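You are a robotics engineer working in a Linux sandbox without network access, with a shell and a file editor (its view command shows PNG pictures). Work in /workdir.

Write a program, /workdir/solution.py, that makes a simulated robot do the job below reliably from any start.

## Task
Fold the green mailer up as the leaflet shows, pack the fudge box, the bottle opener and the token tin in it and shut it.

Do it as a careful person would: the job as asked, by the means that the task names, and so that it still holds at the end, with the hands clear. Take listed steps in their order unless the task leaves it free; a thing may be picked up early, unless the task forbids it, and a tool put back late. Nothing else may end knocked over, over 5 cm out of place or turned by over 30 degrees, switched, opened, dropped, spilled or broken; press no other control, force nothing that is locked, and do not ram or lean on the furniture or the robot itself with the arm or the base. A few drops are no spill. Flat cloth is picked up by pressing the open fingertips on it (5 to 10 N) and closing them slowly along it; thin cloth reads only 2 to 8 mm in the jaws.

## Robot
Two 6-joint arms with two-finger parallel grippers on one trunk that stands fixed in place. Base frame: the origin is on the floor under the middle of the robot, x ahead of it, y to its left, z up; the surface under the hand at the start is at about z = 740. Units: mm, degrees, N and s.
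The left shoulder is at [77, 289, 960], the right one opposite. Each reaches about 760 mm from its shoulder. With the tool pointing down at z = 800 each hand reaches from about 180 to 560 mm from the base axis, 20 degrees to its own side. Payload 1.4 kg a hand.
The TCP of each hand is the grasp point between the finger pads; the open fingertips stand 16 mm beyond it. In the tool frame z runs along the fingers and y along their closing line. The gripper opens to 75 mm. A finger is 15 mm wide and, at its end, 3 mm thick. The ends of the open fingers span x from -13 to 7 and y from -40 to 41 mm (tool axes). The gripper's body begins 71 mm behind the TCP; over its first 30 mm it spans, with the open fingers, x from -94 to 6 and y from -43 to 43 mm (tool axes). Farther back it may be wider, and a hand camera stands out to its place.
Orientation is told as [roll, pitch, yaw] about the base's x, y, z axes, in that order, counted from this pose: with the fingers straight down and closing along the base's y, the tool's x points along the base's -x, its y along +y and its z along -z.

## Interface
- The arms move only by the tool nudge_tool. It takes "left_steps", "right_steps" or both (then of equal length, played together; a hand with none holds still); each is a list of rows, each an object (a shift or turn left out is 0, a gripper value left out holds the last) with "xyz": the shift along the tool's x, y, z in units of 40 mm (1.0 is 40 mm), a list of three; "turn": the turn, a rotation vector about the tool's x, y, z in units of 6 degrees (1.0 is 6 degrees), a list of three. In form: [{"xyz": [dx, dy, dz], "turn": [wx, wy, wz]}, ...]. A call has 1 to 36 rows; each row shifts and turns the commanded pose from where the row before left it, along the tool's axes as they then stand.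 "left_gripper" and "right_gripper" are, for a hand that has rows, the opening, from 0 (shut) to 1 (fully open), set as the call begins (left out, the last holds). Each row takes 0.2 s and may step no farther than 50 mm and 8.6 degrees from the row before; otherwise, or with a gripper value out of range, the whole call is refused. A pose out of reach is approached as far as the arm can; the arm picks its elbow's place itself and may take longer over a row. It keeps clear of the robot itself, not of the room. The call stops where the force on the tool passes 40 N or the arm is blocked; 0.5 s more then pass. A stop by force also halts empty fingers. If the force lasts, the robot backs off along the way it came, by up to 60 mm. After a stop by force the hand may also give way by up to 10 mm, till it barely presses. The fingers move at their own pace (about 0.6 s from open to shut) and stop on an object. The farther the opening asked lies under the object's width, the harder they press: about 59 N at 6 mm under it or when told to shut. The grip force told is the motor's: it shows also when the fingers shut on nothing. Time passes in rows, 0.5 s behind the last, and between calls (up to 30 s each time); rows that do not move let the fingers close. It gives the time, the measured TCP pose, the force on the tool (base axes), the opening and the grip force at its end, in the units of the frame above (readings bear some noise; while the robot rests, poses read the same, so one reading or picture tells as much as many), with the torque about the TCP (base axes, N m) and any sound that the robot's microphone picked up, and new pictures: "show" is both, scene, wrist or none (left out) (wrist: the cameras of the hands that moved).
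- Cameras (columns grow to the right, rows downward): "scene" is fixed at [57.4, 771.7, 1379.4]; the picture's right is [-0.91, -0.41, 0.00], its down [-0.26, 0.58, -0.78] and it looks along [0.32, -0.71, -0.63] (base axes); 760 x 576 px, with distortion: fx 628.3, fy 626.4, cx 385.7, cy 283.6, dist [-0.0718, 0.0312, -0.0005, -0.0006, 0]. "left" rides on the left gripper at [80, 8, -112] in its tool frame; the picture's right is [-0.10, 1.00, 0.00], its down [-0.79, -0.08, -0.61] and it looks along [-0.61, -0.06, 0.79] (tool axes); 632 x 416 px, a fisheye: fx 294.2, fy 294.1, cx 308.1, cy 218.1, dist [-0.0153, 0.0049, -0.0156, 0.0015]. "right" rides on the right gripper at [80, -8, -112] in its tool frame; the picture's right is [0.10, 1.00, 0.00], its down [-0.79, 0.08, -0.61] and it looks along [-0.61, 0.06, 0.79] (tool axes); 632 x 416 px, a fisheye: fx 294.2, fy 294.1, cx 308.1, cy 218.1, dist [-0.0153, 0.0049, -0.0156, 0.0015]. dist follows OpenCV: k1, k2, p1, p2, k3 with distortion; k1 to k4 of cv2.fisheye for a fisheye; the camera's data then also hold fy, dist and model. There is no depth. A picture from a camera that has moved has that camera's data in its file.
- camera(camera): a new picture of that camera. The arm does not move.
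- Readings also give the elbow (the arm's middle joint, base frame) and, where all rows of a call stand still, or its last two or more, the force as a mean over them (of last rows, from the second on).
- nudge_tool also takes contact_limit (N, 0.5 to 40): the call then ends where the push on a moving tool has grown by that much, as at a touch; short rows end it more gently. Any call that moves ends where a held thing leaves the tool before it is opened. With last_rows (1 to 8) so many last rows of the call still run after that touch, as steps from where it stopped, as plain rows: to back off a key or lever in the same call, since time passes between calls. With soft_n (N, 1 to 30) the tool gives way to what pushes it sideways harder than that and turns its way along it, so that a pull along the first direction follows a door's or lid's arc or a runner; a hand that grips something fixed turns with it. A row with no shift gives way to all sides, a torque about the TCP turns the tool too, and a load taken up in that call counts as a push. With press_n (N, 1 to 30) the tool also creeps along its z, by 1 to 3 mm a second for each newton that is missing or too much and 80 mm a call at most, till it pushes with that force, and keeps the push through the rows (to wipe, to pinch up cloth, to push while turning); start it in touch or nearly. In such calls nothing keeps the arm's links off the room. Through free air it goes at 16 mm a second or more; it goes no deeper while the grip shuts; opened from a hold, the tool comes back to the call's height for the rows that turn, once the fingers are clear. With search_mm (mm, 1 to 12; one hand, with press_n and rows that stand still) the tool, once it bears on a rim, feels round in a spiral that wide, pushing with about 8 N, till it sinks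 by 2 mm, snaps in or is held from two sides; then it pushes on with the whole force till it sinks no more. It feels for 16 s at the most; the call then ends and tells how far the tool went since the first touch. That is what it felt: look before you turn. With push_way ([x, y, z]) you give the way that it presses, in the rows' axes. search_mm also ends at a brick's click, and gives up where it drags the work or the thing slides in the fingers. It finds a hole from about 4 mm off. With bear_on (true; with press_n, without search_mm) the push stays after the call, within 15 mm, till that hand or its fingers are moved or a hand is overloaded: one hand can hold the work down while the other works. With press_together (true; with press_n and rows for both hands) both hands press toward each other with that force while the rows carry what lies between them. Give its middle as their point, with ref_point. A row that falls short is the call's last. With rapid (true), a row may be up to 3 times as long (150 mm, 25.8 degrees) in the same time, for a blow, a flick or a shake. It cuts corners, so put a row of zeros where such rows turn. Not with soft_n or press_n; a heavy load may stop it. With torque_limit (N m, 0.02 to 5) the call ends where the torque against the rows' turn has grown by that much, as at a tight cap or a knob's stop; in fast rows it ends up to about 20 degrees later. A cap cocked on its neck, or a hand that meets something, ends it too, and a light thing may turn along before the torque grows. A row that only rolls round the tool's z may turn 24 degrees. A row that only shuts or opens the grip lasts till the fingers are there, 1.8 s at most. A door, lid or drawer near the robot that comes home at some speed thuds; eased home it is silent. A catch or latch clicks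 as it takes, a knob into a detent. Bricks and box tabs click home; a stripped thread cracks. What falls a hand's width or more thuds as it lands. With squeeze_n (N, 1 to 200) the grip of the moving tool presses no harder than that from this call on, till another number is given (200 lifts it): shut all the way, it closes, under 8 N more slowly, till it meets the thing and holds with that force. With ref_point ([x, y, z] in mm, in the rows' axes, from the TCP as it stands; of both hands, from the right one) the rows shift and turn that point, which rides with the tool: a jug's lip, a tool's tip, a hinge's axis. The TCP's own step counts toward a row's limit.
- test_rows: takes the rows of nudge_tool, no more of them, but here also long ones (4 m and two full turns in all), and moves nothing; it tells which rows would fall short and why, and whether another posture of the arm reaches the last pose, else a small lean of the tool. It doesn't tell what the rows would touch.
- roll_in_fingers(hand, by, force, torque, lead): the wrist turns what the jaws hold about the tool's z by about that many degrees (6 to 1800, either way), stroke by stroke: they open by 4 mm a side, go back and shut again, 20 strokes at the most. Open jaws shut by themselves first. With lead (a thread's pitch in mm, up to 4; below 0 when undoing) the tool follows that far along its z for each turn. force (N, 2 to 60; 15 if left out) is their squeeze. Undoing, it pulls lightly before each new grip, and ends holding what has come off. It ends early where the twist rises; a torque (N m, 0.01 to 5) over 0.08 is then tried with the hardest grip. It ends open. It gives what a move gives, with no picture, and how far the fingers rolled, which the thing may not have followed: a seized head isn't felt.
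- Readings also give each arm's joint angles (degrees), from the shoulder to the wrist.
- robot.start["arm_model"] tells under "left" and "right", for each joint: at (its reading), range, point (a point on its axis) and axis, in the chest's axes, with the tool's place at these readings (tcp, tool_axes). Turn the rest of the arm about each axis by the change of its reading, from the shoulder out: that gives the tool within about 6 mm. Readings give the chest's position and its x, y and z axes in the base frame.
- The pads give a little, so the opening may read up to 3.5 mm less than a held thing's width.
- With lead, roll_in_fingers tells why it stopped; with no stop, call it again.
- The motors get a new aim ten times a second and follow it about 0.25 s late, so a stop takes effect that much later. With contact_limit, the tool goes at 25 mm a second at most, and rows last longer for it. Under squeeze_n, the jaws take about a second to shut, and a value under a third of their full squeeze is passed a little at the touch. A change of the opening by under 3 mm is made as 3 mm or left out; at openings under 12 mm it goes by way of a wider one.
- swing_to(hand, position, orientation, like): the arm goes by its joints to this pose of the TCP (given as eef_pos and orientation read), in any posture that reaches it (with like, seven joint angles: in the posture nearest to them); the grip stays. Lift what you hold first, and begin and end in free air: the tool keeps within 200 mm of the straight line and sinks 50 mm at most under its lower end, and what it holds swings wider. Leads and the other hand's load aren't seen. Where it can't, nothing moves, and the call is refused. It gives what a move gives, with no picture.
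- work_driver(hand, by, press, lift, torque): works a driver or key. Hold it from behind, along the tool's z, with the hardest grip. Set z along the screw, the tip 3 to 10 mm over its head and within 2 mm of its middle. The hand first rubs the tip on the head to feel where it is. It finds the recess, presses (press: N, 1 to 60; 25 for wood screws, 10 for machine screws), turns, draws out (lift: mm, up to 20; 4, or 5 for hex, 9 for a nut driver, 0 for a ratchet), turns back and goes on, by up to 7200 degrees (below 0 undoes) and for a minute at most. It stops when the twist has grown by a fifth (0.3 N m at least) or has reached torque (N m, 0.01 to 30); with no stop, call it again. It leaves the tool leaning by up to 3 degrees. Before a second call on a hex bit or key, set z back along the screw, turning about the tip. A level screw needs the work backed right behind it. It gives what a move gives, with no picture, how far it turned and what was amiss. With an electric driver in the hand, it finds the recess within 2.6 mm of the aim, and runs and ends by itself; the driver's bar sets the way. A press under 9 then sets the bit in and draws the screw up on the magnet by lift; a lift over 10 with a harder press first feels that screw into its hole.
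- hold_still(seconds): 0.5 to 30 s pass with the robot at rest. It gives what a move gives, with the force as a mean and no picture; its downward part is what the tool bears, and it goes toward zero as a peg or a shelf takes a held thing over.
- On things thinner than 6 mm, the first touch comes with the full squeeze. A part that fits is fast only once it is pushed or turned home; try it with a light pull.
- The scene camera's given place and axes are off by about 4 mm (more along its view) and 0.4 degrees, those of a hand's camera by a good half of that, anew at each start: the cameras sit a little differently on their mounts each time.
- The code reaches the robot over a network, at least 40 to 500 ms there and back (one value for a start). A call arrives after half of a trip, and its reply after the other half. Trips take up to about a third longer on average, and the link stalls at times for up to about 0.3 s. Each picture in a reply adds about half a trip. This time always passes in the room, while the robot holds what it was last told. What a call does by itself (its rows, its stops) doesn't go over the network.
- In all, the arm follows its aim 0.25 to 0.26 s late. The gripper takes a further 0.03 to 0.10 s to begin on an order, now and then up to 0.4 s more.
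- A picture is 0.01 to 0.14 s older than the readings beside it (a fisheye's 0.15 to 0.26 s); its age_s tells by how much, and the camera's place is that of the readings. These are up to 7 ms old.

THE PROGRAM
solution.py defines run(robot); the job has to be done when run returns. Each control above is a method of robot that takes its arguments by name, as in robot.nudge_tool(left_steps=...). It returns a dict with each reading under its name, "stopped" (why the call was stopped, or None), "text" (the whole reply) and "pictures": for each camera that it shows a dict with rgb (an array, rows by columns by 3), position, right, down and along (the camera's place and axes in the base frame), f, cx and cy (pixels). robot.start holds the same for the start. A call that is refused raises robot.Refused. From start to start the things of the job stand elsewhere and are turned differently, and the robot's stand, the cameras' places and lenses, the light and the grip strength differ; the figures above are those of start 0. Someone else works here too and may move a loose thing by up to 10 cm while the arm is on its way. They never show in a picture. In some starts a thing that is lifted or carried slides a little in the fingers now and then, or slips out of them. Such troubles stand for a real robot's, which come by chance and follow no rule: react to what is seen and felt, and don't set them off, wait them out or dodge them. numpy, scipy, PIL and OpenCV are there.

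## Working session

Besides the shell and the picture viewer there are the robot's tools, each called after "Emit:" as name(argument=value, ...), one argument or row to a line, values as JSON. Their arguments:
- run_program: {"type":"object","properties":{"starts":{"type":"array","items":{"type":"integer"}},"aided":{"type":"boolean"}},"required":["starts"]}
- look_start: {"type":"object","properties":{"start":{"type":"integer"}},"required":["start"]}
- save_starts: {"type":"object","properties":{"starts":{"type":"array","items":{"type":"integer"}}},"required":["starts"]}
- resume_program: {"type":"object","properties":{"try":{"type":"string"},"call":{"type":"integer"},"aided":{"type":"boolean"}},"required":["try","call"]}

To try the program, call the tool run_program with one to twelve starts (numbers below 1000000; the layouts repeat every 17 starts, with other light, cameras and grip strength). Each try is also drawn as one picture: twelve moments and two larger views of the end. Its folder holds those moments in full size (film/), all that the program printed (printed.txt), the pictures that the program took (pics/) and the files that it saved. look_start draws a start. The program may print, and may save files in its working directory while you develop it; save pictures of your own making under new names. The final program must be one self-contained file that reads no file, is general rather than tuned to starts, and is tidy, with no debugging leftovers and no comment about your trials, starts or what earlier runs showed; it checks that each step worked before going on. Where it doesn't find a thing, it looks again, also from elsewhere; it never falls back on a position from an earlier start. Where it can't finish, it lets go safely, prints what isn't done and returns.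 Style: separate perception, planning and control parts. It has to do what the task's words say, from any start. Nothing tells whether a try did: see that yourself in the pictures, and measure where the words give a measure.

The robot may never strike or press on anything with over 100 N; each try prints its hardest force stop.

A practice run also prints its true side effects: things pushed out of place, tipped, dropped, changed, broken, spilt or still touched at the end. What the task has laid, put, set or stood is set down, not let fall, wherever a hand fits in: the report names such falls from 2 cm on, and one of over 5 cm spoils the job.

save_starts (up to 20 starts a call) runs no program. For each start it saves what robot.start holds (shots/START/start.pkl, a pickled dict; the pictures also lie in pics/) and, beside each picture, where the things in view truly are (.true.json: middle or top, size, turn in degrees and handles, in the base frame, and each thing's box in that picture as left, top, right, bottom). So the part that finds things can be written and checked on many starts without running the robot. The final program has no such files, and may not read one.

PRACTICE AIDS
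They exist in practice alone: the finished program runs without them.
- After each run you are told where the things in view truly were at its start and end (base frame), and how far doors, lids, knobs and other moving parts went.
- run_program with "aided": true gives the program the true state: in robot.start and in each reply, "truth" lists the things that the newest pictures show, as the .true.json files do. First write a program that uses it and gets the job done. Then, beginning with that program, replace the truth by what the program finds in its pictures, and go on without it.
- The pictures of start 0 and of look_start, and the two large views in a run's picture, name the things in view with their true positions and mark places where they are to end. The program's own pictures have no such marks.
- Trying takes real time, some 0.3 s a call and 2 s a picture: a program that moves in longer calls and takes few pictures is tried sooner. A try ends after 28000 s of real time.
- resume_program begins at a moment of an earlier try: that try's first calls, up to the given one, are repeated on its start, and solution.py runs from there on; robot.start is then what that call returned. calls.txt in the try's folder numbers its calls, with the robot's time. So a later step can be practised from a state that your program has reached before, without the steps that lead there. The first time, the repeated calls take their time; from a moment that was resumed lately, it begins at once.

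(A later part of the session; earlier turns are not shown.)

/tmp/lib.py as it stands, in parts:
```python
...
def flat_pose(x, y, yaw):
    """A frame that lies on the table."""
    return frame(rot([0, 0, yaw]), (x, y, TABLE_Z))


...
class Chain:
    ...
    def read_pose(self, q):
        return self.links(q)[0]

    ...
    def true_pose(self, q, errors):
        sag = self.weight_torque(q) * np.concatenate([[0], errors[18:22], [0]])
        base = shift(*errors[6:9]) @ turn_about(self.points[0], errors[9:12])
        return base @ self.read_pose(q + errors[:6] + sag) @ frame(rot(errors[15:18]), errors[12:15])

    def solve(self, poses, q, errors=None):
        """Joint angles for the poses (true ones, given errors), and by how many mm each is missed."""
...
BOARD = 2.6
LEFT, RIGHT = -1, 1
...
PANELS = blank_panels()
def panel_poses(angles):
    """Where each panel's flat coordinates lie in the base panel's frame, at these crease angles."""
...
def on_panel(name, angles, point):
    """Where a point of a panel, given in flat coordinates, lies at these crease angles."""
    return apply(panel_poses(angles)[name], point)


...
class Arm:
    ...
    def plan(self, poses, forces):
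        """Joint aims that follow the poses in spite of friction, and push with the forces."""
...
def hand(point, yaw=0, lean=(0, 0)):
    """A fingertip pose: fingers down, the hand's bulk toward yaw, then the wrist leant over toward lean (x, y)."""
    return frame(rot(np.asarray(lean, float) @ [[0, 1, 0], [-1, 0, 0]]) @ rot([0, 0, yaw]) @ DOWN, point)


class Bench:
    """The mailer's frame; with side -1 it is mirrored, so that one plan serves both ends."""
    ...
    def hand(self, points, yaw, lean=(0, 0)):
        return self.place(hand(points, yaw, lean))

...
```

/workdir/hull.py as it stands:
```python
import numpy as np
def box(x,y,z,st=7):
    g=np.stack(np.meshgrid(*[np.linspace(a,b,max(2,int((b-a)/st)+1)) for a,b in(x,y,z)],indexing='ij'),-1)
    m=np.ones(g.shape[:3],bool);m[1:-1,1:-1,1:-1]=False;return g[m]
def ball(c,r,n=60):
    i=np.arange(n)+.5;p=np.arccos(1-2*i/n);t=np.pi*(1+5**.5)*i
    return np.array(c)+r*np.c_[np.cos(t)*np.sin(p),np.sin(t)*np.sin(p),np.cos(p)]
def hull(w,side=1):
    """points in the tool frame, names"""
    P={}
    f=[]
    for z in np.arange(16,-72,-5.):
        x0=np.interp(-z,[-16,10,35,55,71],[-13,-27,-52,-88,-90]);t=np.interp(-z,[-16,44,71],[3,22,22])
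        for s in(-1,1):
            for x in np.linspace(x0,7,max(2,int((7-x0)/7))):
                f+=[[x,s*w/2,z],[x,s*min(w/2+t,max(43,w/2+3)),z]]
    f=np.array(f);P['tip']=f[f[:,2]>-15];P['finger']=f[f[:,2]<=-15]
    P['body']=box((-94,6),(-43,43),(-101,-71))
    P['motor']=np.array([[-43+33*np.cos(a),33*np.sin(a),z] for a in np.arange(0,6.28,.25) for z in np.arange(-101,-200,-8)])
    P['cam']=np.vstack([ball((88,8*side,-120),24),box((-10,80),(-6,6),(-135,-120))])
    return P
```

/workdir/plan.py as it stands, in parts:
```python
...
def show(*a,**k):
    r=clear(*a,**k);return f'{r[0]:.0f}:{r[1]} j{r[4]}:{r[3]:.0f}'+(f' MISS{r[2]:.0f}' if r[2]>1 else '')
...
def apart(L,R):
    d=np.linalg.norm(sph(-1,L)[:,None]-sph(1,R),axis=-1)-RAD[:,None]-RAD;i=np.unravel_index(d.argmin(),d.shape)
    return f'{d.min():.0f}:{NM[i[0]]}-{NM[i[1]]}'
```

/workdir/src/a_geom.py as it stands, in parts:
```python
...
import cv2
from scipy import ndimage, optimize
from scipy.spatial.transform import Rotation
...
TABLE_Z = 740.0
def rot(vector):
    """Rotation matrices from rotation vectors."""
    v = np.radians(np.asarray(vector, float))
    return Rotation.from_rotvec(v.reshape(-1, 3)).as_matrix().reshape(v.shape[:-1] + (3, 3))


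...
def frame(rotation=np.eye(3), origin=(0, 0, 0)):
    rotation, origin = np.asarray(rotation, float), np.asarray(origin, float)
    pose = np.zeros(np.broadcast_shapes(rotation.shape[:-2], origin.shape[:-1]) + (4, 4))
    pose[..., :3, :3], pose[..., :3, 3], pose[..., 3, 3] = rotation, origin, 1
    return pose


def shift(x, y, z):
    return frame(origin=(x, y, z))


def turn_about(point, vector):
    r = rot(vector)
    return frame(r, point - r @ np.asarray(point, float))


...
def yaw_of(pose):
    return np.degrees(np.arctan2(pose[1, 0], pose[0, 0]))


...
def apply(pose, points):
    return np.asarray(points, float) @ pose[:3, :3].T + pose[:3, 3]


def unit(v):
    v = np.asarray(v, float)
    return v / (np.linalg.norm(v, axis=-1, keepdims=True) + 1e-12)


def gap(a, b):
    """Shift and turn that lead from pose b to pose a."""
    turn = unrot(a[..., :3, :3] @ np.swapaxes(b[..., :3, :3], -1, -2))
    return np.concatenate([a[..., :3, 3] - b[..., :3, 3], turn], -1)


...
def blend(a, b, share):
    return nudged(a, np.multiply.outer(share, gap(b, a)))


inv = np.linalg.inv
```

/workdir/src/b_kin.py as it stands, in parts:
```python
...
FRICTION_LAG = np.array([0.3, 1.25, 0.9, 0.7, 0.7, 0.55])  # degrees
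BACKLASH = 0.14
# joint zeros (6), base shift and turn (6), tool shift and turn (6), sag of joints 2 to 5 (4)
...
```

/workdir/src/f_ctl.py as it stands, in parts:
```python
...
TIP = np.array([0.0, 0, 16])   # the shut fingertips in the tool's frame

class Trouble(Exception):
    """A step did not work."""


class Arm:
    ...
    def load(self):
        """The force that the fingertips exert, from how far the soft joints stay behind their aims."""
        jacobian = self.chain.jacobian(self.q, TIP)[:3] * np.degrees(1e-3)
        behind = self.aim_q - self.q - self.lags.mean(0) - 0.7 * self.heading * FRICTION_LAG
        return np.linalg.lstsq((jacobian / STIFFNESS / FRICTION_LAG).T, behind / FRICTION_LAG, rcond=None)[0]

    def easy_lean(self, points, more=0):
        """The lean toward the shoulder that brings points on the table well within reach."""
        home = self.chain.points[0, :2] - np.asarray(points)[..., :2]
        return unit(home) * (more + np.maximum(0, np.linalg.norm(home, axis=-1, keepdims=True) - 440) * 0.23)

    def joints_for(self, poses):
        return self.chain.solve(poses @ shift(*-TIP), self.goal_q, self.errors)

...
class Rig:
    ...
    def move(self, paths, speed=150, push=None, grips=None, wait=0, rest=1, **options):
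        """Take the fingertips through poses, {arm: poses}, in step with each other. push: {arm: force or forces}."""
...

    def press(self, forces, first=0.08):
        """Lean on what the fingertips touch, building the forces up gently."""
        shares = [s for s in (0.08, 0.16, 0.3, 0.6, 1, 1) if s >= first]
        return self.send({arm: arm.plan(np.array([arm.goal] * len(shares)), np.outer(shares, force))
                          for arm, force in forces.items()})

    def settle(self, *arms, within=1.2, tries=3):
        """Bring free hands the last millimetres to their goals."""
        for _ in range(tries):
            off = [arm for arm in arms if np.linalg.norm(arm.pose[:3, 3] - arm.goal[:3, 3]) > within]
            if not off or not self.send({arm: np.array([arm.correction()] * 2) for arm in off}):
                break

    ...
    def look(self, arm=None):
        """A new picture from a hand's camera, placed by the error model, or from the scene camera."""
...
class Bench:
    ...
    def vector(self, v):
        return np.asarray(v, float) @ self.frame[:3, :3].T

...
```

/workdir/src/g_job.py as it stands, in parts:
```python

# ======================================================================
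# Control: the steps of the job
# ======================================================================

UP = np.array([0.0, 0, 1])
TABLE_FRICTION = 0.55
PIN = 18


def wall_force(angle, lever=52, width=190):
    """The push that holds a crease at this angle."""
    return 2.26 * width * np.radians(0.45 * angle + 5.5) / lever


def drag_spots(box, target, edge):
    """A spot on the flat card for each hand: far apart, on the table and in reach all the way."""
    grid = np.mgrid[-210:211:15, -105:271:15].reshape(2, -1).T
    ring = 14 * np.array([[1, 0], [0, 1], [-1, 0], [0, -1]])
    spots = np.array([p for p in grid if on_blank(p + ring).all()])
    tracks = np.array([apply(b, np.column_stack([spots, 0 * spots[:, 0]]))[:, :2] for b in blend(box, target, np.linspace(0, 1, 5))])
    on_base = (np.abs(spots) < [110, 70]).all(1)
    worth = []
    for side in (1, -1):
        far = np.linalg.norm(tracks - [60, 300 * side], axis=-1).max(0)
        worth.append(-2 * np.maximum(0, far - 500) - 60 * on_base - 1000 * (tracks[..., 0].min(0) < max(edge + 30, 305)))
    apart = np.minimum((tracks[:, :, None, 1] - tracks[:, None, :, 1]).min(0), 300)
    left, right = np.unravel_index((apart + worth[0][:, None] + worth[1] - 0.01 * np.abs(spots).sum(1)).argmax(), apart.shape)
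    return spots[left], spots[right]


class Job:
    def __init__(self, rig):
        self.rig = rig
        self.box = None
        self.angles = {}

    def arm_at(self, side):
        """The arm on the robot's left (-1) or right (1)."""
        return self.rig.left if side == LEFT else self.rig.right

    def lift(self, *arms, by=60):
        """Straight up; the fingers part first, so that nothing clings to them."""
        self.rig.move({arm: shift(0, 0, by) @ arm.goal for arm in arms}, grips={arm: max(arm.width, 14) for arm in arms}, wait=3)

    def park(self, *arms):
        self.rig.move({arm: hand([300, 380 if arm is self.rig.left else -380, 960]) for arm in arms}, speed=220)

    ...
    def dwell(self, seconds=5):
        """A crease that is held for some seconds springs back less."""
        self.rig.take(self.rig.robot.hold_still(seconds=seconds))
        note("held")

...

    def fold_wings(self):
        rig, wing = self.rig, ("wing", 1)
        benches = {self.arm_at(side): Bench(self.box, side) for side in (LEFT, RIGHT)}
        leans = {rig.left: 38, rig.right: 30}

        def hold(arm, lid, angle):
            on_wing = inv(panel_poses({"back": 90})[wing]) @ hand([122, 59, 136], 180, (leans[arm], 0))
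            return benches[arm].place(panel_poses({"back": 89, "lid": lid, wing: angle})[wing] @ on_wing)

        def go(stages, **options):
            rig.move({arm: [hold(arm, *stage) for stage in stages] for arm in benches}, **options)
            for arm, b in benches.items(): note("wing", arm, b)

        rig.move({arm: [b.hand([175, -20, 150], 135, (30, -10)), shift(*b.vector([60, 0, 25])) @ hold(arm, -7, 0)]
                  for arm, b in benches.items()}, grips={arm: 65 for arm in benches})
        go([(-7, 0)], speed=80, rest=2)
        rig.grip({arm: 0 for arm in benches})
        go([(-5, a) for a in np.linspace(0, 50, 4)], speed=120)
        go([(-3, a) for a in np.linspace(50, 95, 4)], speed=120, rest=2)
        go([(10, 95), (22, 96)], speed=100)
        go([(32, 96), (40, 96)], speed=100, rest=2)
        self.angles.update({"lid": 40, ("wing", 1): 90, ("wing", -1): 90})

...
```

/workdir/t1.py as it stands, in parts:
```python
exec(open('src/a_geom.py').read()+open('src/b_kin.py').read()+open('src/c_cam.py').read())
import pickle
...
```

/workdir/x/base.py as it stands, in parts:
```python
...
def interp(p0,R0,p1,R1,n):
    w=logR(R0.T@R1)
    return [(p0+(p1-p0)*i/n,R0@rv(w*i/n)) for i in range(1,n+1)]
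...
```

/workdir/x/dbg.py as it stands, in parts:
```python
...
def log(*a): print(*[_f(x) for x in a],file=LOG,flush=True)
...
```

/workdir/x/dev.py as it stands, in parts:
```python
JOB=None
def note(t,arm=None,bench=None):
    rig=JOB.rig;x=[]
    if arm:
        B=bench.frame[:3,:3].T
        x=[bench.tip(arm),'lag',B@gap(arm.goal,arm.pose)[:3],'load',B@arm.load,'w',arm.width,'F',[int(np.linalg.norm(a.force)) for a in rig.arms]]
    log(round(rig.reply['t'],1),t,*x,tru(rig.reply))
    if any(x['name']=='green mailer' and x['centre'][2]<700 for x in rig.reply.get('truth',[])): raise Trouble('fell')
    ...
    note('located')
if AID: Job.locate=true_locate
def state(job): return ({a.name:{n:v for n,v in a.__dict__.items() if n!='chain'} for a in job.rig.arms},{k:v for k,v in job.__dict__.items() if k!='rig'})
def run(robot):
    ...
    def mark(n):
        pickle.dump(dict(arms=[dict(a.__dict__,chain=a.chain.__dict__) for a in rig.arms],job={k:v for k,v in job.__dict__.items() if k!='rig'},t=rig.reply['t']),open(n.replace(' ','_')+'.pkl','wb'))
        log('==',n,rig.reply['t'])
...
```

View /workdir/pics/a.png

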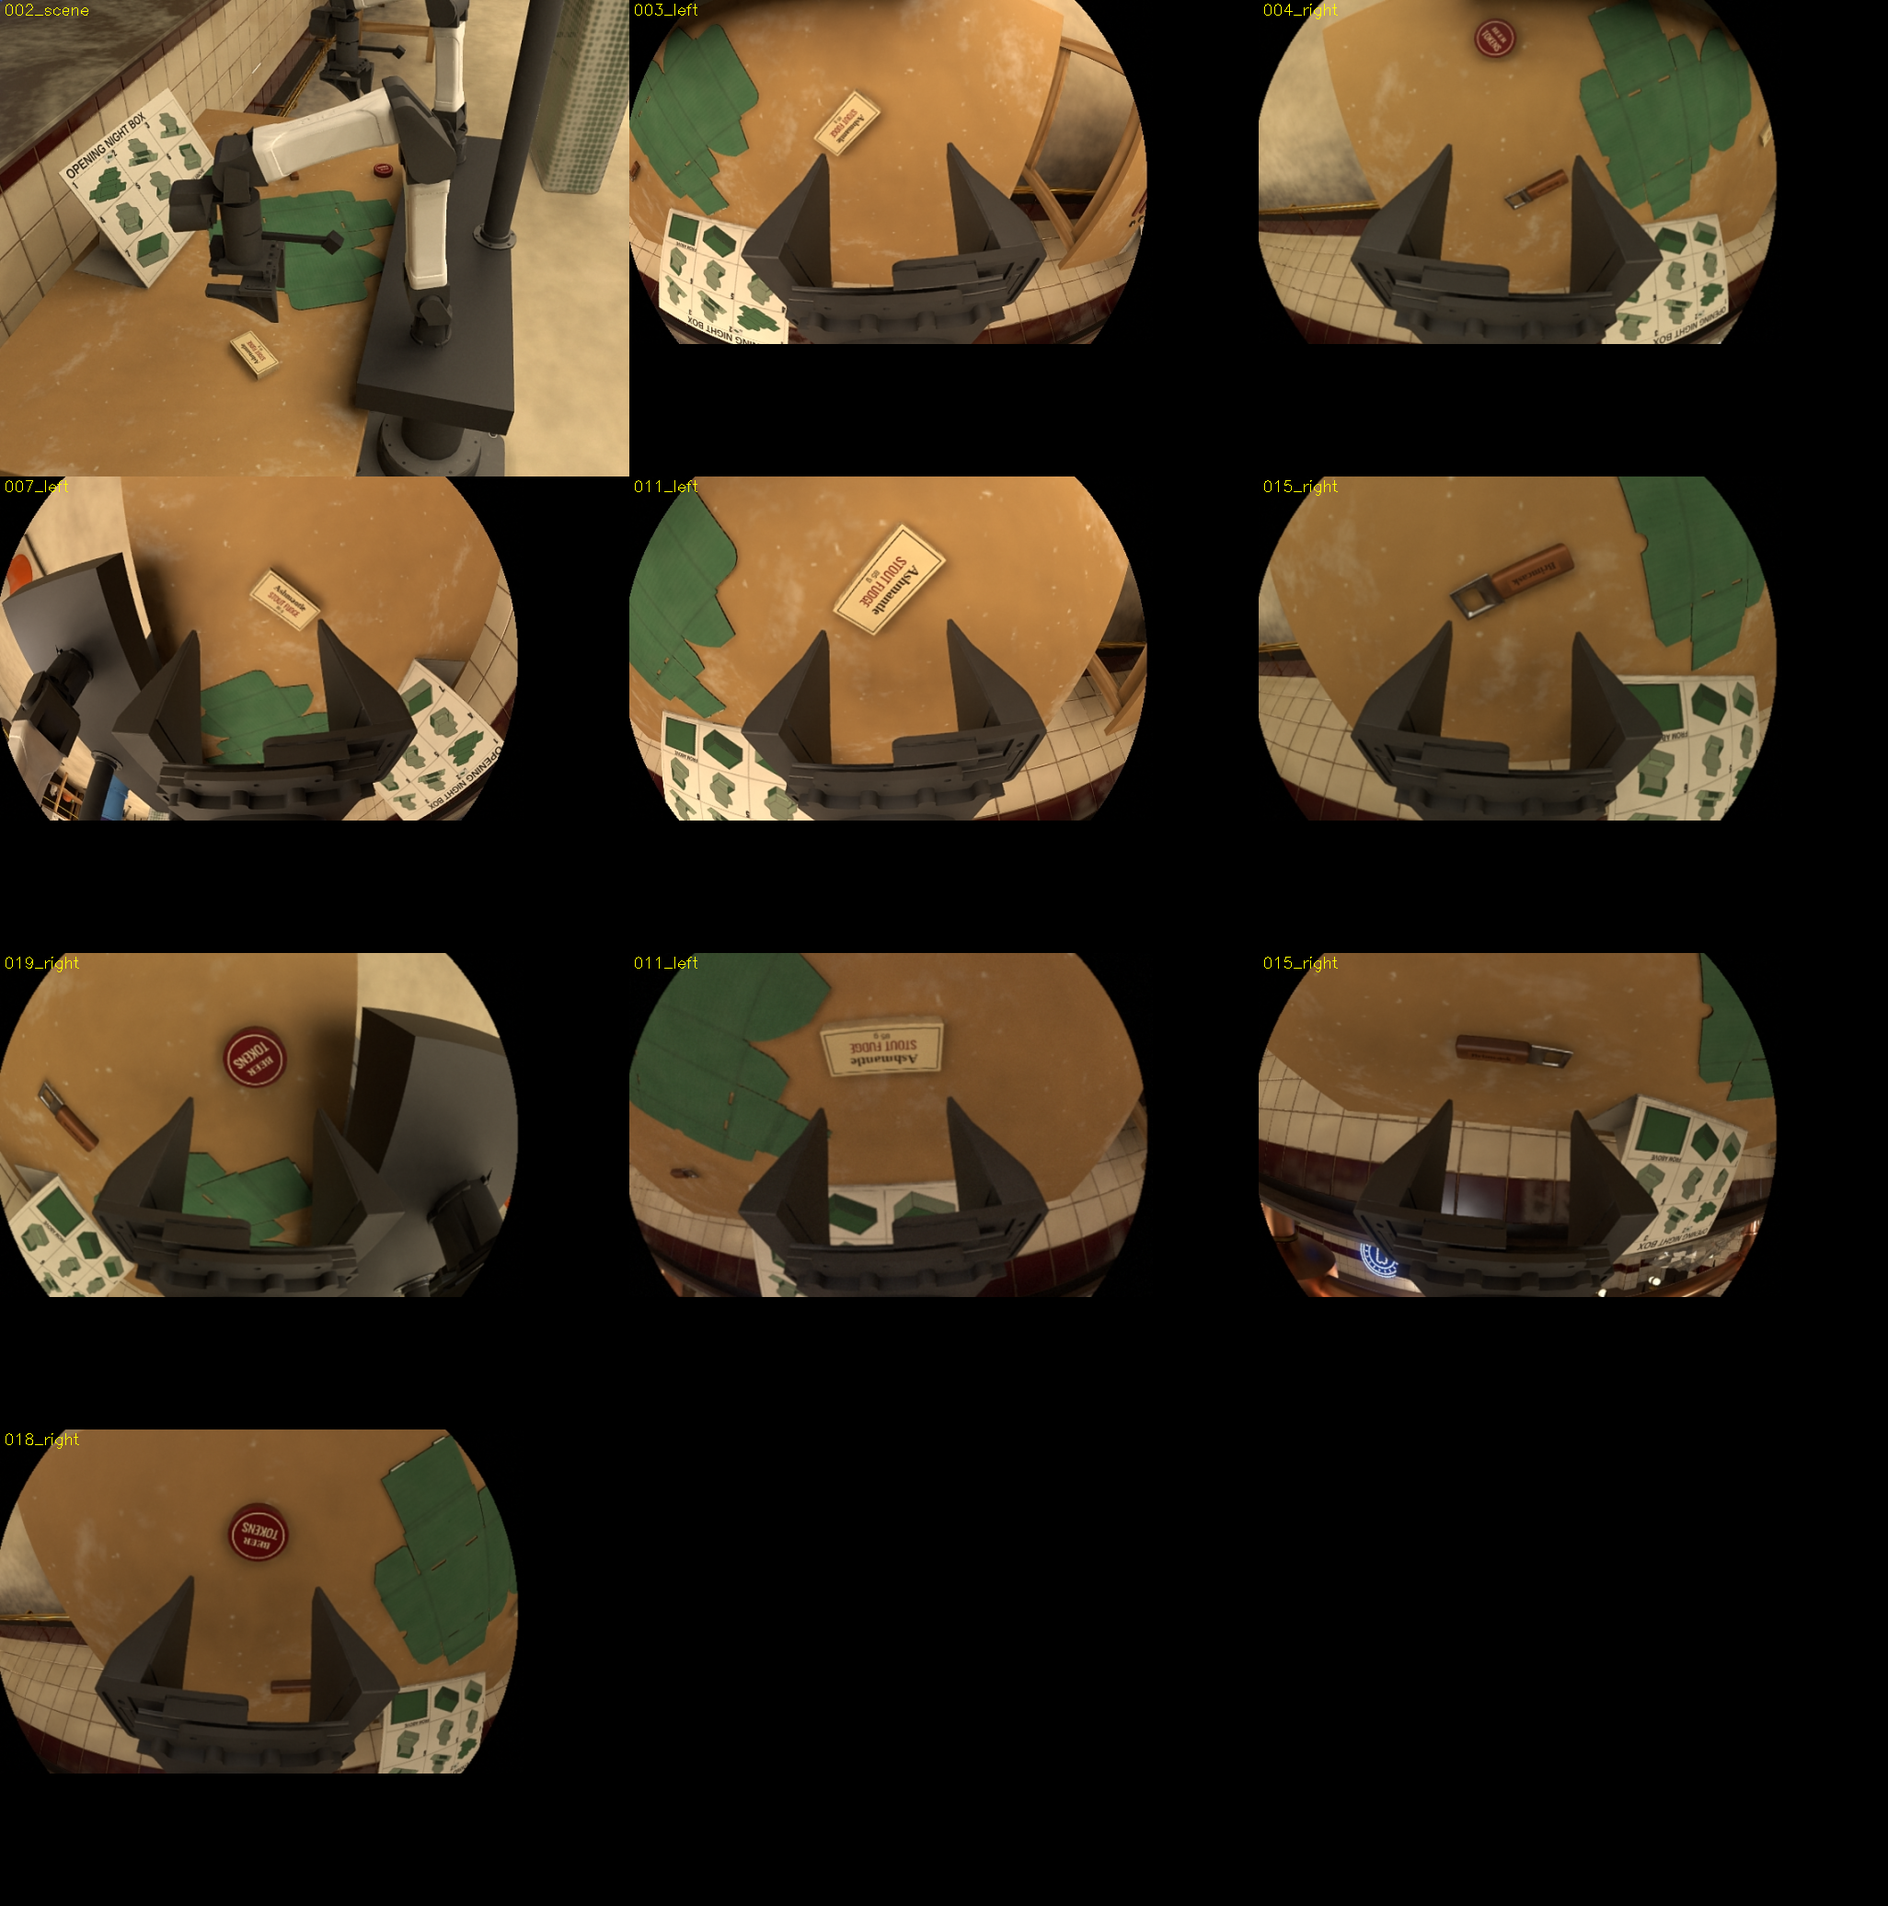

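```bash
cd /workdir && cat > /tmp/p3.py <<'E'
exec(open('/workdir/plan.py').read())
for bx in (405,435):
  box=flat_pose(bx,0,-90);B=Bench(box)
  print('press lid',bx)
  for lid,s,lean in ((-10,160,(48,-5)),(-10,160,(55,0)),(-10,160,(60,0)),(15,150,(40,0)),(35,115,(30,0)),(60,95,(20,-5)),(88,90,(15,-10))):
    ang={'back':89,'lid':lid,'tuck':15}
    p=on_panel('tuck' if s>115 else 'lid',ang,[30,122+s,-4])
    for yaw in (0,20):
        print('  ',lid,s,lean,yaw,p.round(),show(1,B.hand(p,yaw,lean),box,ang),end='')
    print()
  print('tuck')
  for sl in ((35,0),(45,0)):
   S=B.hand([5,68,42],0,sl)
   print(' stop',sl,show(1,S,box,{'back':89,'lid':38,('wing',1):88,('wing',-1):88},names=('lid','tuck')))
   for lid,t,ln in ((40,0,15),(58,12,15),(58,45,20),(58,75,30),(55,105,35),(55,113,35),(66,113,30)):
    ang={'back':89,'lid':lid,'tuck':t,('wing',1):88,('wing',-1):88}
    W=B.hand(on_panel('tuck',ang,[0,280,-3]),90,(0,-ln))
    print('  ',lid,t,show(-1,W,box,ang,w=50),apart(W,S),on_panel('tuck',ang,[0,280,-3]).round())
E
python3 /tmp/p3.py
```

```text
press lid 405
   -10 160 (48, -5) 0 [ 30.  84. 222.] 4:finger-tuck j6:5   -10 160 (48, -5) 20 [ 30.  84. 222.] 0:finger-tuck j6:26
   -10 160 (55, 0) 0 [ 30.  84. 222.] 5:finger-tuck j6:7   -10 160 (55, 0) 20 [ 30.  84. 222.] 1:finger-tuck j6:27
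   -10 160 (60, 0) 0 [ 30.  84. 222.] 4:finger-tuck j6:5   -10 160 (60, 0) 20 [ 30.  84. 222.] 1:finger-tuck j6:26
   15 150 (40, 0) 0 [ 30.  20. 209.] 0:finger-tuck j6:5   15 150 (40, 0) 20 [ 30.  20. 209.] 5:finger-tuck j6:25
   35 115 (30, 0) 0 [ 30.   0. 163.] 5:finger-tuck j6:3   35 115 (30, 0) 20 [ 30.   0. 163.] 13:finger-tuck j6:23
   60 95 (20, -5) 0 [ 30. -19. 118.] 14:finger-tuck j6:2 MISS12   60 95 (20, -5) 20 [ 30. -19. 118.] 20:finger-lid j6:19
   88 90 (15, -10) 0 [ 30. -29.  74.] 26:finger-lid j6:2 MISS23   88 90 (15, -10) 20 [ 30. -29.  74.] 28:finger-lid j6:16
tuck
 stop (35, 0) 0:finger-lid j6:3
   40 0 24:finger-tuck j4:21 46:fing-cam [  0. -36. 190.]
   58 12 31:finger-tuck j4:33 59:bodyC-cam [  0. -75. 146.]
   58 45 38:finger-tuck j4:43 62:bodyC-cam [  0. -79. 122.]
   58 75 20:cam-stand j4:57 70:bodyC-cam [  0. -71. 101.]
   55 105 10:cam-stand j5:60 61:bodyC-cam [  0. -52.  93.]
   55 113 9:finger-tuck j5:61 55:bodyC-cam [  0. -47.  90.]
   66 113 1:finger-lid j4:64 47:bodyC-cam [  0. -50.  70.]
 stop (45, 0) 0:finger-lid j6:3
   40 0 24:finger-tuck j4:21 55:fing-cam [  0. -36. 190.]
   58 12 31:finger-tuck j4:33 67:bodyC-cam [  0. -75. 146.]
   58 45 38:finger-tuck j4:43 69:bodyC-cam [  0. -79. 122.]
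   58 75 20:cam-stand j4:57 76:bodyC-cam [  0. -71. 101.]
   55 105 10:cam-stand j5:60 67:bodyC-cam [  0. -52.  93.]
   55 113 9:finger-tuck j5:61 62:bodyC-cam [  0. -47.  90.]
   66 113 1:finger-lid j4:64 53:bodyC-cam [  0. -50.  70.]
press lid 435
   -10 160 (48, -5) 0 [ 30.  84. 222.] 4:finger-tuck j6:6   -10 160 (48, -5) 20 [ 30.  84. 222.] 0:finger-tuck j6:27
   -10 160 (55, 0) 0 [ 30.  84. 222.] 5:finger-tuck j6:8   -10 160 (55, 0) 20 [ 30.  84. 222.] 1:finger-tuck j6:28
   -10 160 (60, 0) 0 [ 30.  84. 222.] 4:finger-tuck j6:7   -10 160 (60, 0) 20 [ 30.  84. 222.] 1:finger-tuck j6:27
   15 150 (40, 0) 0 [ 30.  20. 209.] 0:finger-tuck j6:7   15 150 (40, 0) 20 [ 30.  20. 209.] 5:finger-tuck j6:27
   35 115 (30, 0) 0 [ 30.   0. 163.] 5:finger-tuck j6:5   35 115 (30, 0) 20 [ 30.   0. 163.] 13:finger-tuck j6:25
   60 95 (20, -5) 0 [ 30. -19. 118.] 14:finger-tuck j6:2 MISS6   60 95 (20, -5) 20 [ 30. -19. 118.] 20:finger-lid j6:21
   88 90 (15, -10) 0 [ 30. -29.  74.] 26:finger-lid j6:2 MISS15   88 90 (15, -10) 20 [ 30. -29.  74.] 28:finger-lid j6:18
tuck
 stop (35, 0) 0:finger-lid j6:5
   40 0 24:finger-tuck j4:18 46:fing-cam [  0. -36. 190.]
   58 12 31:finger-tuck j4:31 59:bodyC-cam [  0. -75. 146.]
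   58 45 38:finger-tuck j4:42 62:bodyC-cam [  0. -79. 122.]
   58 75 31:finger-tuck j4:57 70:bodyC-cam [  0. -71. 101.]
   55 105 15:finger-tuck j5:62 61:bodyC-cam [  0. -52.  93.]
   55 113 9:finger-tuck j5:62 55:bodyC-cam [  0. -47.  90.]
   66 113 1:finger-lid j4:63 47:bodyC-cam [  0. -50.  70.]
 stop (45, 0) 0:finger-lid j6:5
   40 0 24:finger-tuck j4:18 55:fing-cam [  0. -36. 190.]
   58 12 31:finger-tuck j4:31 67:bodyC-cam [  0. -75. 146.]
   58 45 38:finger-tuck j4:42 69:bodyC-cam [  0. -79. 122.]
   58 75 31:finger-tuck j4:57 76:bodyC-cam [  0. -71. 101.]
   55 105 15:finger-tuck j5:62 67:bodyC-cam [  0. -52.  93.]
   55 113 9:finger-tuck j5:62 62:bodyC-cam [  0. -47.  90.]
   66 113 1:finger-lid j4:63 53:bodyC-cam [  0. -50.  70.]
```

```bash
cd /workdir && python3 - <<'E'
import re
s=open('src/g_job.py').read()
i=s.index('    def fold_wings(self):')
s=s[:i]+'''    def hover(self, arm, pose, height=70):
        self.rig.travel({arm: shift(0, 0, height) @ pose}, grips={arm: 75})

    def take_up(self, arm, item, grip):
        """Close the fingers on the item; False if they hold nothing."""
        rig, pick = self.rig, item.pose @ grip
        rig.move({arm: shift(0, 0, 24) @ pick}, grips={arm: min(75, item.grip_width + 28)}, rest=2)
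        rig.settle(arm)
        rig.move({arm: pick}, speed=45, rest=2)
        note("at item", arm, Bench(item.pose))
        rig.grip({arm: 0}, squeeze_n=30)
        rig.grip({arm: 0})
        note("gripped", arm, Bench(item.pose))
        if abs(arm.width - item.grip_width) < 6:
            return True
        self.set_free(arm, 75)
        return False

    def set_free(self, arm, width):
        self.rig.move({arm: [arm.goal @ shift(0, 0, -z) for z in (30, 75)]}, grips={arm: width}, wait=3, squeeze_n=200)

    def drag_item(self, arm, item, spot):
        """Pull an item that lies too far off for a grip, with the fingertips on its top."""
        track = np.linspace([*item.pose[:2, 3], TABLE_Z + item.height], [*spot, TABLE_Z + item.height], 5)
        way = hand(track, arm.bearing(track[0]), arm.easy_lean(track))
        way = shift(0, 0, 3) @ way @ shift(-5, 0, 0)
        self.rig.move({arm: shift(0, 0, 14) @ way[0]}, grips={arm: 0}, wait=2, rest=2)
        self.rig.settle(arm)
        self.rig.move({arm: way[0]}, speed=40)
        self.rig.press({arm: -6 * UP}, 0.3)
        note("on item", arm, Bench(item.pose))
        self.rig.move({arm: way[1:]}, push={arm: 6 * (TABLE_FRICTION * unit(track[-1] - track[0]) - UP)}, speed=80)
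        item.pose = shift(*(arm.pose - way[0])[:2, 3], 0) @ item.pose
        self.lift(arm, by=70)

    def move_aside(self, arm, item, keep_out):
        """Bring an item to a free spot within easy reach."""
        others = np.vstack([i.footprint() for i in self.items if i is not item] + [footprint(self.box, self.angles)])
        spot = free_spot(item, arm, self.table, keep_out, others)
        targets = np.array([flat_pose(*spot, yaw_of(item.pose) + turn) for turn in (0, 45, -45, 90, -90)])
        plan = plan_carry(arm, item, item.grips(np.arange(-32, 33, 8)), targets)
        log("aside", item.name, spot, plan is not None)
        if plan is None:
            return self.drag_item(arm, item, spot)
        grip, target = plan
        self.hover(arm, item.pose @ grip, 50)
        if self.take_up(arm, item, grip):
            self.rig.move({arm: shift(0, 0, 42) @ arm.goal})
            self.rig.travel({arm: shift(0, 0, 42) @ target @ grip}, speed=150)
            self.rig.move({arm: shift(0, 0, 12) @ target @ grip}, rest=0)
            self.rig.move({arm: shift(0, 0, -1) @ target @ grip}, speed=40, rest=2)
            item.pose = target
            self.set_free(arm, item.grip_width + 20)

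    def put_in(self, arm, item, grip, slot):
        """Carry the item over the wall and set it down on the floor of the box."""
        rig = self.rig
        if not self.take_up(arm, item, grip):
            return
        grip = inv(item.pose) @ arm.pose
        tilt = turn_about(slot[:3, 3], [item.tilt, 0, 0])
        place = shift(0, 0, abs(np.sin(np.radians(item.tilt))) * item.grip_width / 2) @ tilt @ slot @ grip
        above = tilt @ shift(0, 0, 82) @ inv(tilt) @ place
        beside = shift(np.sign(apply(inv(self.box), item.pose[:3, 3])[0]) * 175 - above[0, 3], -10 - above[1, 3], 0) @ above
        rig.move({arm: shift(0, 0, 42) @ arm.goal}, rest=0)
        rig.travel({arm: self.box @ beside}, speed=150)
        rig.move({arm: self.box @ above}, rest=2)
        note("above", arm, Bench(self.box))
        rig.settle(arm)
        rig.move({arm: self.box @ blend(place, above, 0.27)}, speed=70, rest=2)
        rig.settle(arm)
        note("in", arm, Bench(self.box))
        rig.move({arm: self.box @ shift(0, 0, -1) @ place}, speed=40, rest=2)
        note("down", arm, Bench(self.box))
        item.pose = self.box @ slot
        rig.move({arm: [self.box @ p for p in (above, shift(0, -10, 25) @ above)]}, grips={arm: arm.width + 7}, wait=3, speed=90, squeeze_n=200)

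    def pack(self, number):
        item = self.items[number]
        for _ in range(8):
            arm = self.arm_at(LEFT if item.pose[1, 3] > 0 else RIGHT)
            self.find_item(arm, item)
            local = apply(inv(self.box), item.pose[:3, 3])
            log(item.name, "at", local, yaw_of(inv(self.box) @ item.pose))
            if (np.abs(local[:2]) < [85, 54]).all():
                return self.park(arm)
            slots = np.array([frame(rot([0, 0, turn]), (*item.slot, BOARD)) for turn in item.turns])
            plan = plan_carry(arm, item, item.grips([0]), self.box @ slots, self.box[:3, 0] * -np.sign(item.slot[0]))
            if plan is None:
                self.move_aside(arm, item, footprint(self.box, self.angles, 70))
            else:
                self.hover(arm, item.pose @ plan[0])
                self.put_in(arm, item, plan[0], inv(self.box) @ plan[1])
        raise Trouble(f"the {item.name} is not in the mailer")

    def steer(self, ways, forces, bench, gain=0.15):
        """Follow poses one by one, {arm: poses}; the expected forces are trimmed by how far each hand lags."""
        trim = {arm: np.zeros(3) for arm in ways}
        for i in range(max(len(way) for way in ways.values())):
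            self.rig.move({arm: way[i] for arm, way in ways.items()}, push={arm: forces[arm][i] + trim[arm] for arm in ways}, speed=70)
            for arm in ways:
                trim[arm] = np.clip(trim[arm] + gain * gap(arm.goal, arm.pose)[:3], -4, 4)
                note(f"steer {np.round(trim[arm] @ bench.frame[:3, :3], 1)}", arm, bench)

    def crease_lid(self):
        """Press the lid down once, so that it will stay half shut when the wings are in."""
        rig, arm, bench = self.rig, self.arm_at(RIGHT), Bench(self.box)

        def pose(lid, along, lean):
            return bench.hand(on_panel("tuck" if along > 115 else "lid", {"back": 89, "lid": lid, "tuck": 15}, [25, 122 + along, -4]), 22, lean)

        stages = [(-10, 160, (50, -3)), (12, 152, (42, 0)), (35, 118, (32, 0)), (55, 100, (22, -5)), (72, 92, (15, -10)), (88, 90, (15, -10))]
        start = shift(*bench.vector([0, 14, 0])) @ pose(*stages[0])
        rig.travel({arm: shift(*bench.vector([110, -10, 25])) @ start}, grips={arm: 0})
        rig.move({arm: [shift(*bench.vector([30, 0, 25])) @ start, start]})
        for stage in stages:
            rig.move({arm: pose(*stage)}, push={arm: -max(0, stage[0] / 25) * UP}, speed=80)
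            note("creasing", arm, bench)
        self.dwell()
        rig.move({arm: bench.hand([25, -31, 150], 22, (20, -10))}, speed=60)
        rig.move({arm: bench.hand([140, -40, 190], 60, (25, -25))})
        self.angles.update(lid=50)
        self.locate()

    def fold_wings(self):
        rig, wing = self.rig, ("wing", 1)
        benches = {self.arm_at(side): Bench(self.box, side) for side in (LEFT, RIGHT)}
        leans = {rig.left: 36, rig.right: 32}

        def hold(arm, lid, angle):
            on_wing = inv(panel_poses({"back": 90})[wing]) @ hand([122, 59, 136], 180, (leans[arm], 0))
            return benches[arm].place(panel_poses({"back": 89, "lid": lid, wing: angle})[wing] @ on_wing)

        def go(stages, down=0, **options):
            rig.move({arm: [hold(arm, *stage) for stage in stages] for arm in benches}, push={arm: -down * UP for arm in benches}, **options)
            for arm, b in benches.items(): note("wing", arm, b)

        rig.travel({arm: hold(arm, 48, 0) @ shift(15, 0, -70) for arm in benches}, grips={arm: 70 for arm in benches})
        go([(48, 0)], speed=80, rest=2)
        rig.grip({arm: 0 for arm in benches})
        go([(35, 0), (13, 0)], 3, speed=100)
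        go([(13, a) for a in np.linspace(0, 50, 4)], 3, speed=120)
        go([(13, a) for a in np.linspace(50, 95, 4)], 3, speed=120, rest=2)
        go([(25, 95)], 2, speed=100)
        go([(39, 93)], 1, speed=100, rest=2)
        self.angles.update({"lid": 40, ("wing", 1): 88, ("wing", -1): 88})
        rig.move({arm: arm.goal @ shift(0, 0, -45) for arm in benches}, grips={arm: 16 for arm in benches}, wait=3, speed=60)
        for arm, b in benches.items(): note("let go", arm, b)
        rig.move({arm: [shift(*b.vector(v)) @ arm.goal for v in ([12, -12, 8], [70, -5, 40])] for arm, b in benches.items()})
        self.locate()

    def tuck_in(self):
        rig, worker, stop, bench = self.rig, self.arm_at(LEFT), self.arm_at(RIGHT), Bench(self.box)
        stand = bench.hand([5, 69, 42], 180, (30, 0))

        def tip(lid, angle):
            return on_panel("tuck", {"back": 89, "lid": lid, "tuck": angle}, [0, 279, -3])

        def pose(lid, angle):
            return bench.hand(tip(lid, angle), 0, (-6, -np.interp(lid + angle, [60, 160], [15, 32])))

        def force(lid, angle, on_lid):
            levers = np.array([tip(lid + 1, angle) - tip(lid - 1, angle), tip(lid, angle + 1) - tip(lid, angle - 1)])[:, 1:] / np.radians(2)
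            return [0, *np.linalg.solve(levers, [on_lid, wall_force(angle, 1, 165)])]

        # lid, tuck, torque on the lid in N mm
        stages = [(52, 5, 150), (60, 16, 220), (62, 30, 240), (62, 46, 220), (60, 62, 160), (57, 78, 100), (54, 93, 80),
                  (53, 106, 100), (55, 114, 200), (61, 114, 300), (67, 113, 330)]
        rig.travel({stop: shift(*bench.vector([60, 25, 110])) @ stand, worker: shift(0, 0, 40) @ pose(38, 0)}, grips={stop: 0, worker: 0})
        rig.move({stop: shift(*bench.vector([0, 12, 0])) @ stand, worker: shift(0, 0, 10) @ pose(40, 0)}, rest=2)
        rig.move({stop: stand, worker: pose(45, 0)}, speed=50)
        forces = np.array([force(*stage) for stage in stages])
        log(forces)
        self.steer({worker: [pose(*stage[:2]) for stage in stages], stop: [stand] * len(stages)},
                   {worker: bench.vector(forces), stop: bench.vector(forces * [0, -1, 0])}, bench)
        rig.move({worker: [shift(*bench.vector(v)) @ worker.goal for v in ([0, -14, 4], [0, -30, 25], [0, -30, 80])],
                  stop: [stand, stand, shift(*bench.vector([50, 25, 90])) @ stand]}, speed=100)
        self.angles.update(lid=68, tuck=104)
        self.locate()

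    def shut_lid(self):
        rig, worker, bench = self.rig, self.arm_at(LEFT), Bench(self.box)
        grip = 0, (-6, -15)
        rig.move({worker: bench.hand([0, -35, 135], *grip)}, grips={worker: 0})
        for z, force in ((100, 3), (85, 5), (72, 6), (62, 7)):
            rig.move({worker: bench.hand([0, -35, z], *grip)}, push={worker: -force * UP}, speed=40)
            note("shutting", worker, bench)
        self.dwell()
        self.lift(worker, by=100)
        self.dwell()
        self.locate()

    STEPS = ["turn_sideways", "loosen_ends", "fold_back", "fold_front", "turn_square", "fold_ears 1", "fold_ears -1", "raise_side 1", "roll_side 1", "raise_side -1", "roll_side -1",
             "pack 0", "pack 1", "pack 2", "crease_lid", "fold_wings", "tuck_in", "shut_lid"]
'''
open('src/g_job.py','w').write(s)

open('src/d_things.py','w').write('''

# ======================================================================
# The things to pack
# ======================================================================

class Item:
    """A flat thing; x runs along it. slot is its place in the box, tilt how it is leant going in."""
    height = 17

    def __init__(self, name, length, width, grip_width, grip_at, slot, tilt):
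        self.name, self.length, self.width, self.grip_width = name, length, width, grip_width
        self.grip_at, self.slot, self.tilt = grip_at, slot, tilt
        self.turns = np.arange(0, 360, 20 if length == width else 180)
        self.pose = None

    @property
    def radius(self):
        return self.length / 2 + (self.length > self.width) * 5

    def footprint(self):
        along = np.linspace(-1, 1, 5) * (self.length - self.width) / 2
        ring = apply(flat_pose(0, 0, 0), rot(np.outer(np.arange(0, 360, 45), [0, 0, 1])) @ [self.width / 2, 0, 0]) * [1, 1, 0]
        return apply(self.pose, (ring + np.outer(along, [1, 0, 0])[:, None]).reshape(-1, 3))[:, :2]

    def grips(self, pitches):
        """Fingertip poses in the item's frame, leant toward the hand's bulk by these angles."""
        return np.array([frame(rot([0, 0, turn]), (self.grip_at, 0, 0))
                         @ hand([-3, 0, 3.5 + np.sin(np.radians(pitch)) * (13 if pitch > 0 else -7)], 0, (pitch, 0))
                         for turn in self.turns for pitch in pitches])


def things_to_pack():
    return [Item("fudge box", 100, 48, 48, 0, (-28, -15), -5),
            Item("bottle opener", 114, 34, 26, -6, (-22, 33), 15),
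            Item("token tin", 53, 53, 53, 0, (53, -8), 0)]
''')

open('src/f_plan.py','w').write('''

# ======================================================================
# Planning
# ======================================================================

def distances(points, others):
    """From each point to the nearest of the others."""
    return spatial.cKDTree(others).query(points)[0]


def footprint(box, angles, margin=0):
    """Points on the table under the mailer, and up to a margin around it."""
    poses = panel_poses(angles)
    outlines = [apply(box @ poses[name], np.pad(panel[3], ((0, 0), (0, 1))))[:, :2] for name, panel in PANELS.items()]
    points = np.vstack([np.linspace(o, np.roll(o, 1, 0), 6).reshape(-1, 2) for o in outlines])
    return np.vstack([points, points + margin * unit(points - box[:2, 3])])


def free_spot(item, arm, table, keep_out, others):
    """The best place for an item: on the open table, handy for the arm, with a clear way to it."""
    home, here = arm.chain.points[0, :2], item.pose[:2, 3]
    spots = np.mgrid[290:541:12, -540:541:12].reshape(2, -1).T.astype(float)
    spots = spots[(spots[:, 1] * home[1] > 0) & (table.room(spots) > item.radius + 10)]
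    if not len(spots):
        raise Trouble("there is no free place on the table")
    way = distances(np.linspace(here, spots, 12)[1:], others).min(0)
    worth = (np.minimum(distances(spots, keep_out) - item.radius, 20)
             + np.minimum(distances(spots, others) - item.radius, 35) + 0.5 * np.minimum(way - item.radius, 5)
             - 0.5 * np.maximum(0, np.linalg.norm(spots - home, axis=1) - 420) - 0.3 * np.maximum(0, 330 - spots[:, 0])
             - 0.02 * np.linalg.norm(spots - here, axis=1))
    return spots[worth.argmax()]


def plan_carry(arm, item, grips, targets, bulk=None):
    """The grip and the target pose that suit the arm best, or None; bulk is the way the hand has to face at the target."""
    picks = item.pose @ grips
    at_pick = np.minimum(arm.ease(picks), arm.ease(shift(0, 0, 50) @ picks))
    places = targets[:, None] @ grips
    usable = np.broadcast_to(at_pick > 0, places.shape[:2]).copy()
    if bulk is not None:
        usable &= -places[..., :3, 0] @ bulk > 0.99
    if not usable.any():
        return None
    target, grip = np.nonzero(usable)
    ease = np.minimum(np.minimum(at_pick[grip], arm.ease(places[usable])), 25)
    best = (ease - 10 * np.linalg.norm(grips[grip, :2, 2], axis=1) - 0.1 * target).argmax()
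    return (grips[grip[best]], targets[target[best]]) if ease[best] > 0 else None
''')

s=open('src/a_geom.py').read().replace('from scipy import ndimage, optimize','from scipy import ndimage, optimize, spatial');open('src/a_geom.py','w').write(s)
s=open('src/f_ctl.py').read()
s=s.replace('''    def joints_for(self, poses):
''','''    def bearing(self, point):
        """The direction from the shoulder to a point."""
        x, y = np.asarray(point)[:2] - self.chain.points[0, :2]
        return np.degrees(np.arctan2(y, x))

    def posture(self, poses):
        """Joint angles for fingertip poses, found from the arm's middle posture, and by how much each is missed."""
        return self.chain.solve(poses @ shift(*-TIP), self.chain.at * [0, 1, 1, 1, 1, 0], self.errors)

    def ease(self, poses):
        """How far from joint limits (degrees) and from the robot's stand (mm) the poses are; below 0 they won't do."""
        q, miss = self.posture(poses)
        limits = np.minimum(q - self.chain.limits[:, 0], self.chain.limits[:, 1] - q).min(-1)
        tool = self.chain.read_pose(q)
        balls = (tool[..., None, :3, :3] @ HAND_BALLS[:, :3, None])[..., 0] + tool[..., None, :3, 3]
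        stand = (np.linalg.norm(np.maximum(0, np.abs(balls - STAND[0]) - STAND[1]), axis=-1) - HAND_BALLS[:, 3]).min(-1)
        return np.minimum(limits - 5, stand - 30) - 10 * (miss > 1) * miss

    def joints_for(self, poses):
''')
s=s.replace('''

class Trouble''','''HAND_BALLS = np.array([[-25, 0, -35, 25], [-43, 25, -85, 30], [-43, -25, -85, 30], [-70, 0, -85, 28],
                       [85, 0, -118, 28], [-43, 0, -166, 45]], float)   # middle and radius, in the tool's frame
STAND = np.array([[0, 0, 835], [163, 440, 20]])                         # middle and half size


class Trouble''',1)
s=s.replace('''    def press(self, forces''','''    def travel(self, goals, speed=220, rest=2, **options):
        """Straight through free air to poses, {arm: pose}, turning the hand the way that its joints allow."""
        paths = {}
        for arm, goal in goals.items():
            paths[arm] = arm.chain.true_pose(np.linspace(arm.goal_q, arm.posture(goal)[0], 7)[1:], arm.errors)
            paths[arm][:, :3, 3] = np.linspace(arm.goal[:3, 3], goal[:3, 3], 7)[1:]
            paths[arm][-1] = goal
        return self.move(paths, speed, rest=rest, **options)

    def press(self, forces''')
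open('src/f_ctl.py','w').write(s)

s=open('x/dev.py').read()
s=s.replace("if AID: Job.locate=true_locate","""def true_item(self,arm,item):
    if globals().get('DRY'): return
    self.rig.look()
    for t in self.rig.seen['truth']:
        if t['name']==item.name: item.pose=flat_pose(*t['centre'][:2],t['yaw']);log('true',t['centre'],t['yaw'],t['tilt'])
class DevTable:
    def room(s,p): return np.minimum(p[:,0]-325,540-np.abs(p[:,1]))
if AID: Job.locate=true_locate;Job.find_item=true_item""")
s=s.replace("    JOB=job\n","""    JOB=job
    job.items=things_to_pack();job.table=DevTable()
    for it,p in zip(job.items,job.__dict__.pop('item_poses',[flat_pose(599,433,173),flat_pose(699,-274,-14),flat_pose(587,-212,62)])): it.pose=p
""")
s=s.replace("job={k:v for k,v in job.__dict__.items() if k!='rig'},t=","job=dict({k:v for k,v in job.__dict__.items() if k not in('rig','items','table')},item_poses=[i.pose for i in job.items]),t=")
open('x/dev.py','w').write(s)
E
python3 -c "
import pickle;s=pickle.load(open('/workdir/shots/16/start.pkl','rb'));print(s['arm_model']['left']['at'],s['arm_model']['left']['range'],s['arm_model']['right']['at'])"
./mk 38 "pack 0" shut_lid; cat /tmp/dry/log.txt | grep -v "^[0-9]" | head -40
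```

```text
[41.61, 11.41, 0.0, 89.43, 78.64, 89.35, 41.19] [[-148.0, 173.0], [-88.0, 118.0], [0.0, 0.0], [2.0, 175.0], [-88.0, 88.0], [2.0, 178.0], [-118.0, 118.0]] [-35.96, 23.53, 0.0, 82.37, 73.62, 90.33, -35.45]
resume 038_start16 call 291 t 595.1 595.1 end.pkl
trouble the fudge box is not in the mailer
dry ok 52 calls 77 s
pack move_aside(arm, item, footprint(box, angles,  >self.hover(arm, item.pose @ gr: stand 15 left tip
pack move_aside(arm, item, footprint(box, angles,  >self.hover(arm, item.pose @ gr: left lid:finger=0 tuck:finger=0
pack move_aside(arm, item, footprint(box, angles,  >self.hover(arm, item.pose @ gr: stand 10 right boom
pack move_aside(arm, item, footprint(box, angles,  >if self.take_up(arm, item, gri: stand 10 right boom

== pack 0 0.0
fudge box at [-421.1, 414.4, 0.0] -101.0
aside fudge box [470.0, 384.0] True
fudge box at [-421.1, 414.4, 0.0] -101.0
aside fudge box [470.0, 384.0] True
fudge box at [-421.1, 414.4, 0.0] -101.0
aside fudge box [470.0, 384.0] True
fudge box at [-421.1, 414.4, 0.0] -101.0
aside fudge box [470.0, 384.0] True
fudge box at [-421.1, 414.4, 0.0] -101.0
aside fudge box [470.0, 384.0] True
fudge box at [-421.1, 414.4, 0.0] -101.0
aside fudge box [470.0, 384.0] True
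fudge box at [-421.1, 414.4, 0.0] -101.0
aside fudge box [470.0, 384.0] True
fudge box at [-421.1, 414.4, 0.0] -101.0
aside fudge box [470.0, 384.0] True
TROUBLE the fudge box is not in the mailer
```

```bash
cd /workdir && sed -i 's/self.chain.at \* \[0, 1, 1, 1, 1, 0\]/MIDDLE_POSTURE/' src/f_ctl.py && sed -i 's/^BACKLASH = 0.14/BACKLASH = 0.14\nMIDDLE_POSTURE = np.array([0.0, 40, 90, 50, 90, 0])/' src/b_kin.py && ./mk 38:fold_wings "pack 0" shut_lid; cat /tmp/dry/log.txt | grep -v "^[0-9]" | head -40
```

```text
resume 038_start16 call 256 t 532.0 532.0 fold_wings.pkl
trouble the fudge box is not in the mailer
dry ok 54 calls 77 s


== pack 0 0.0
fudge box at [-440.5, 194.3, 0.0] -96.0
aside fudge box [470.0, 384.0] True
fudge box at [-440.5, 194.3, 0.0] -96.0
aside fudge box [470.0, 384.0] True
fudge box at [-440.5, 194.3, 0.0] -96.0
aside fudge box [470.0, 384.0] True
fudge box at [-440.5, 194.3, 0.0] -96.0
aside fudge box [470.0, 384.0] True
fudge box at [-440.5, 194.3, 0.0] -96.0
aside fudge box [470.0, 384.0] True
fudge box at [-440.5, 194.3, 0.0] -96.0
aside fudge box [470.0, 384.0] True
fudge box at [-440.5, 194.3, 0.0] -96.0
aside fudge box [470.0, 384.0] True
fudge box at [-440.5, 194.3, 0.0] -96.0
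aside fudge box [470.0, 384.0] True
TROUBLE the fudge box is not in the mailer
```

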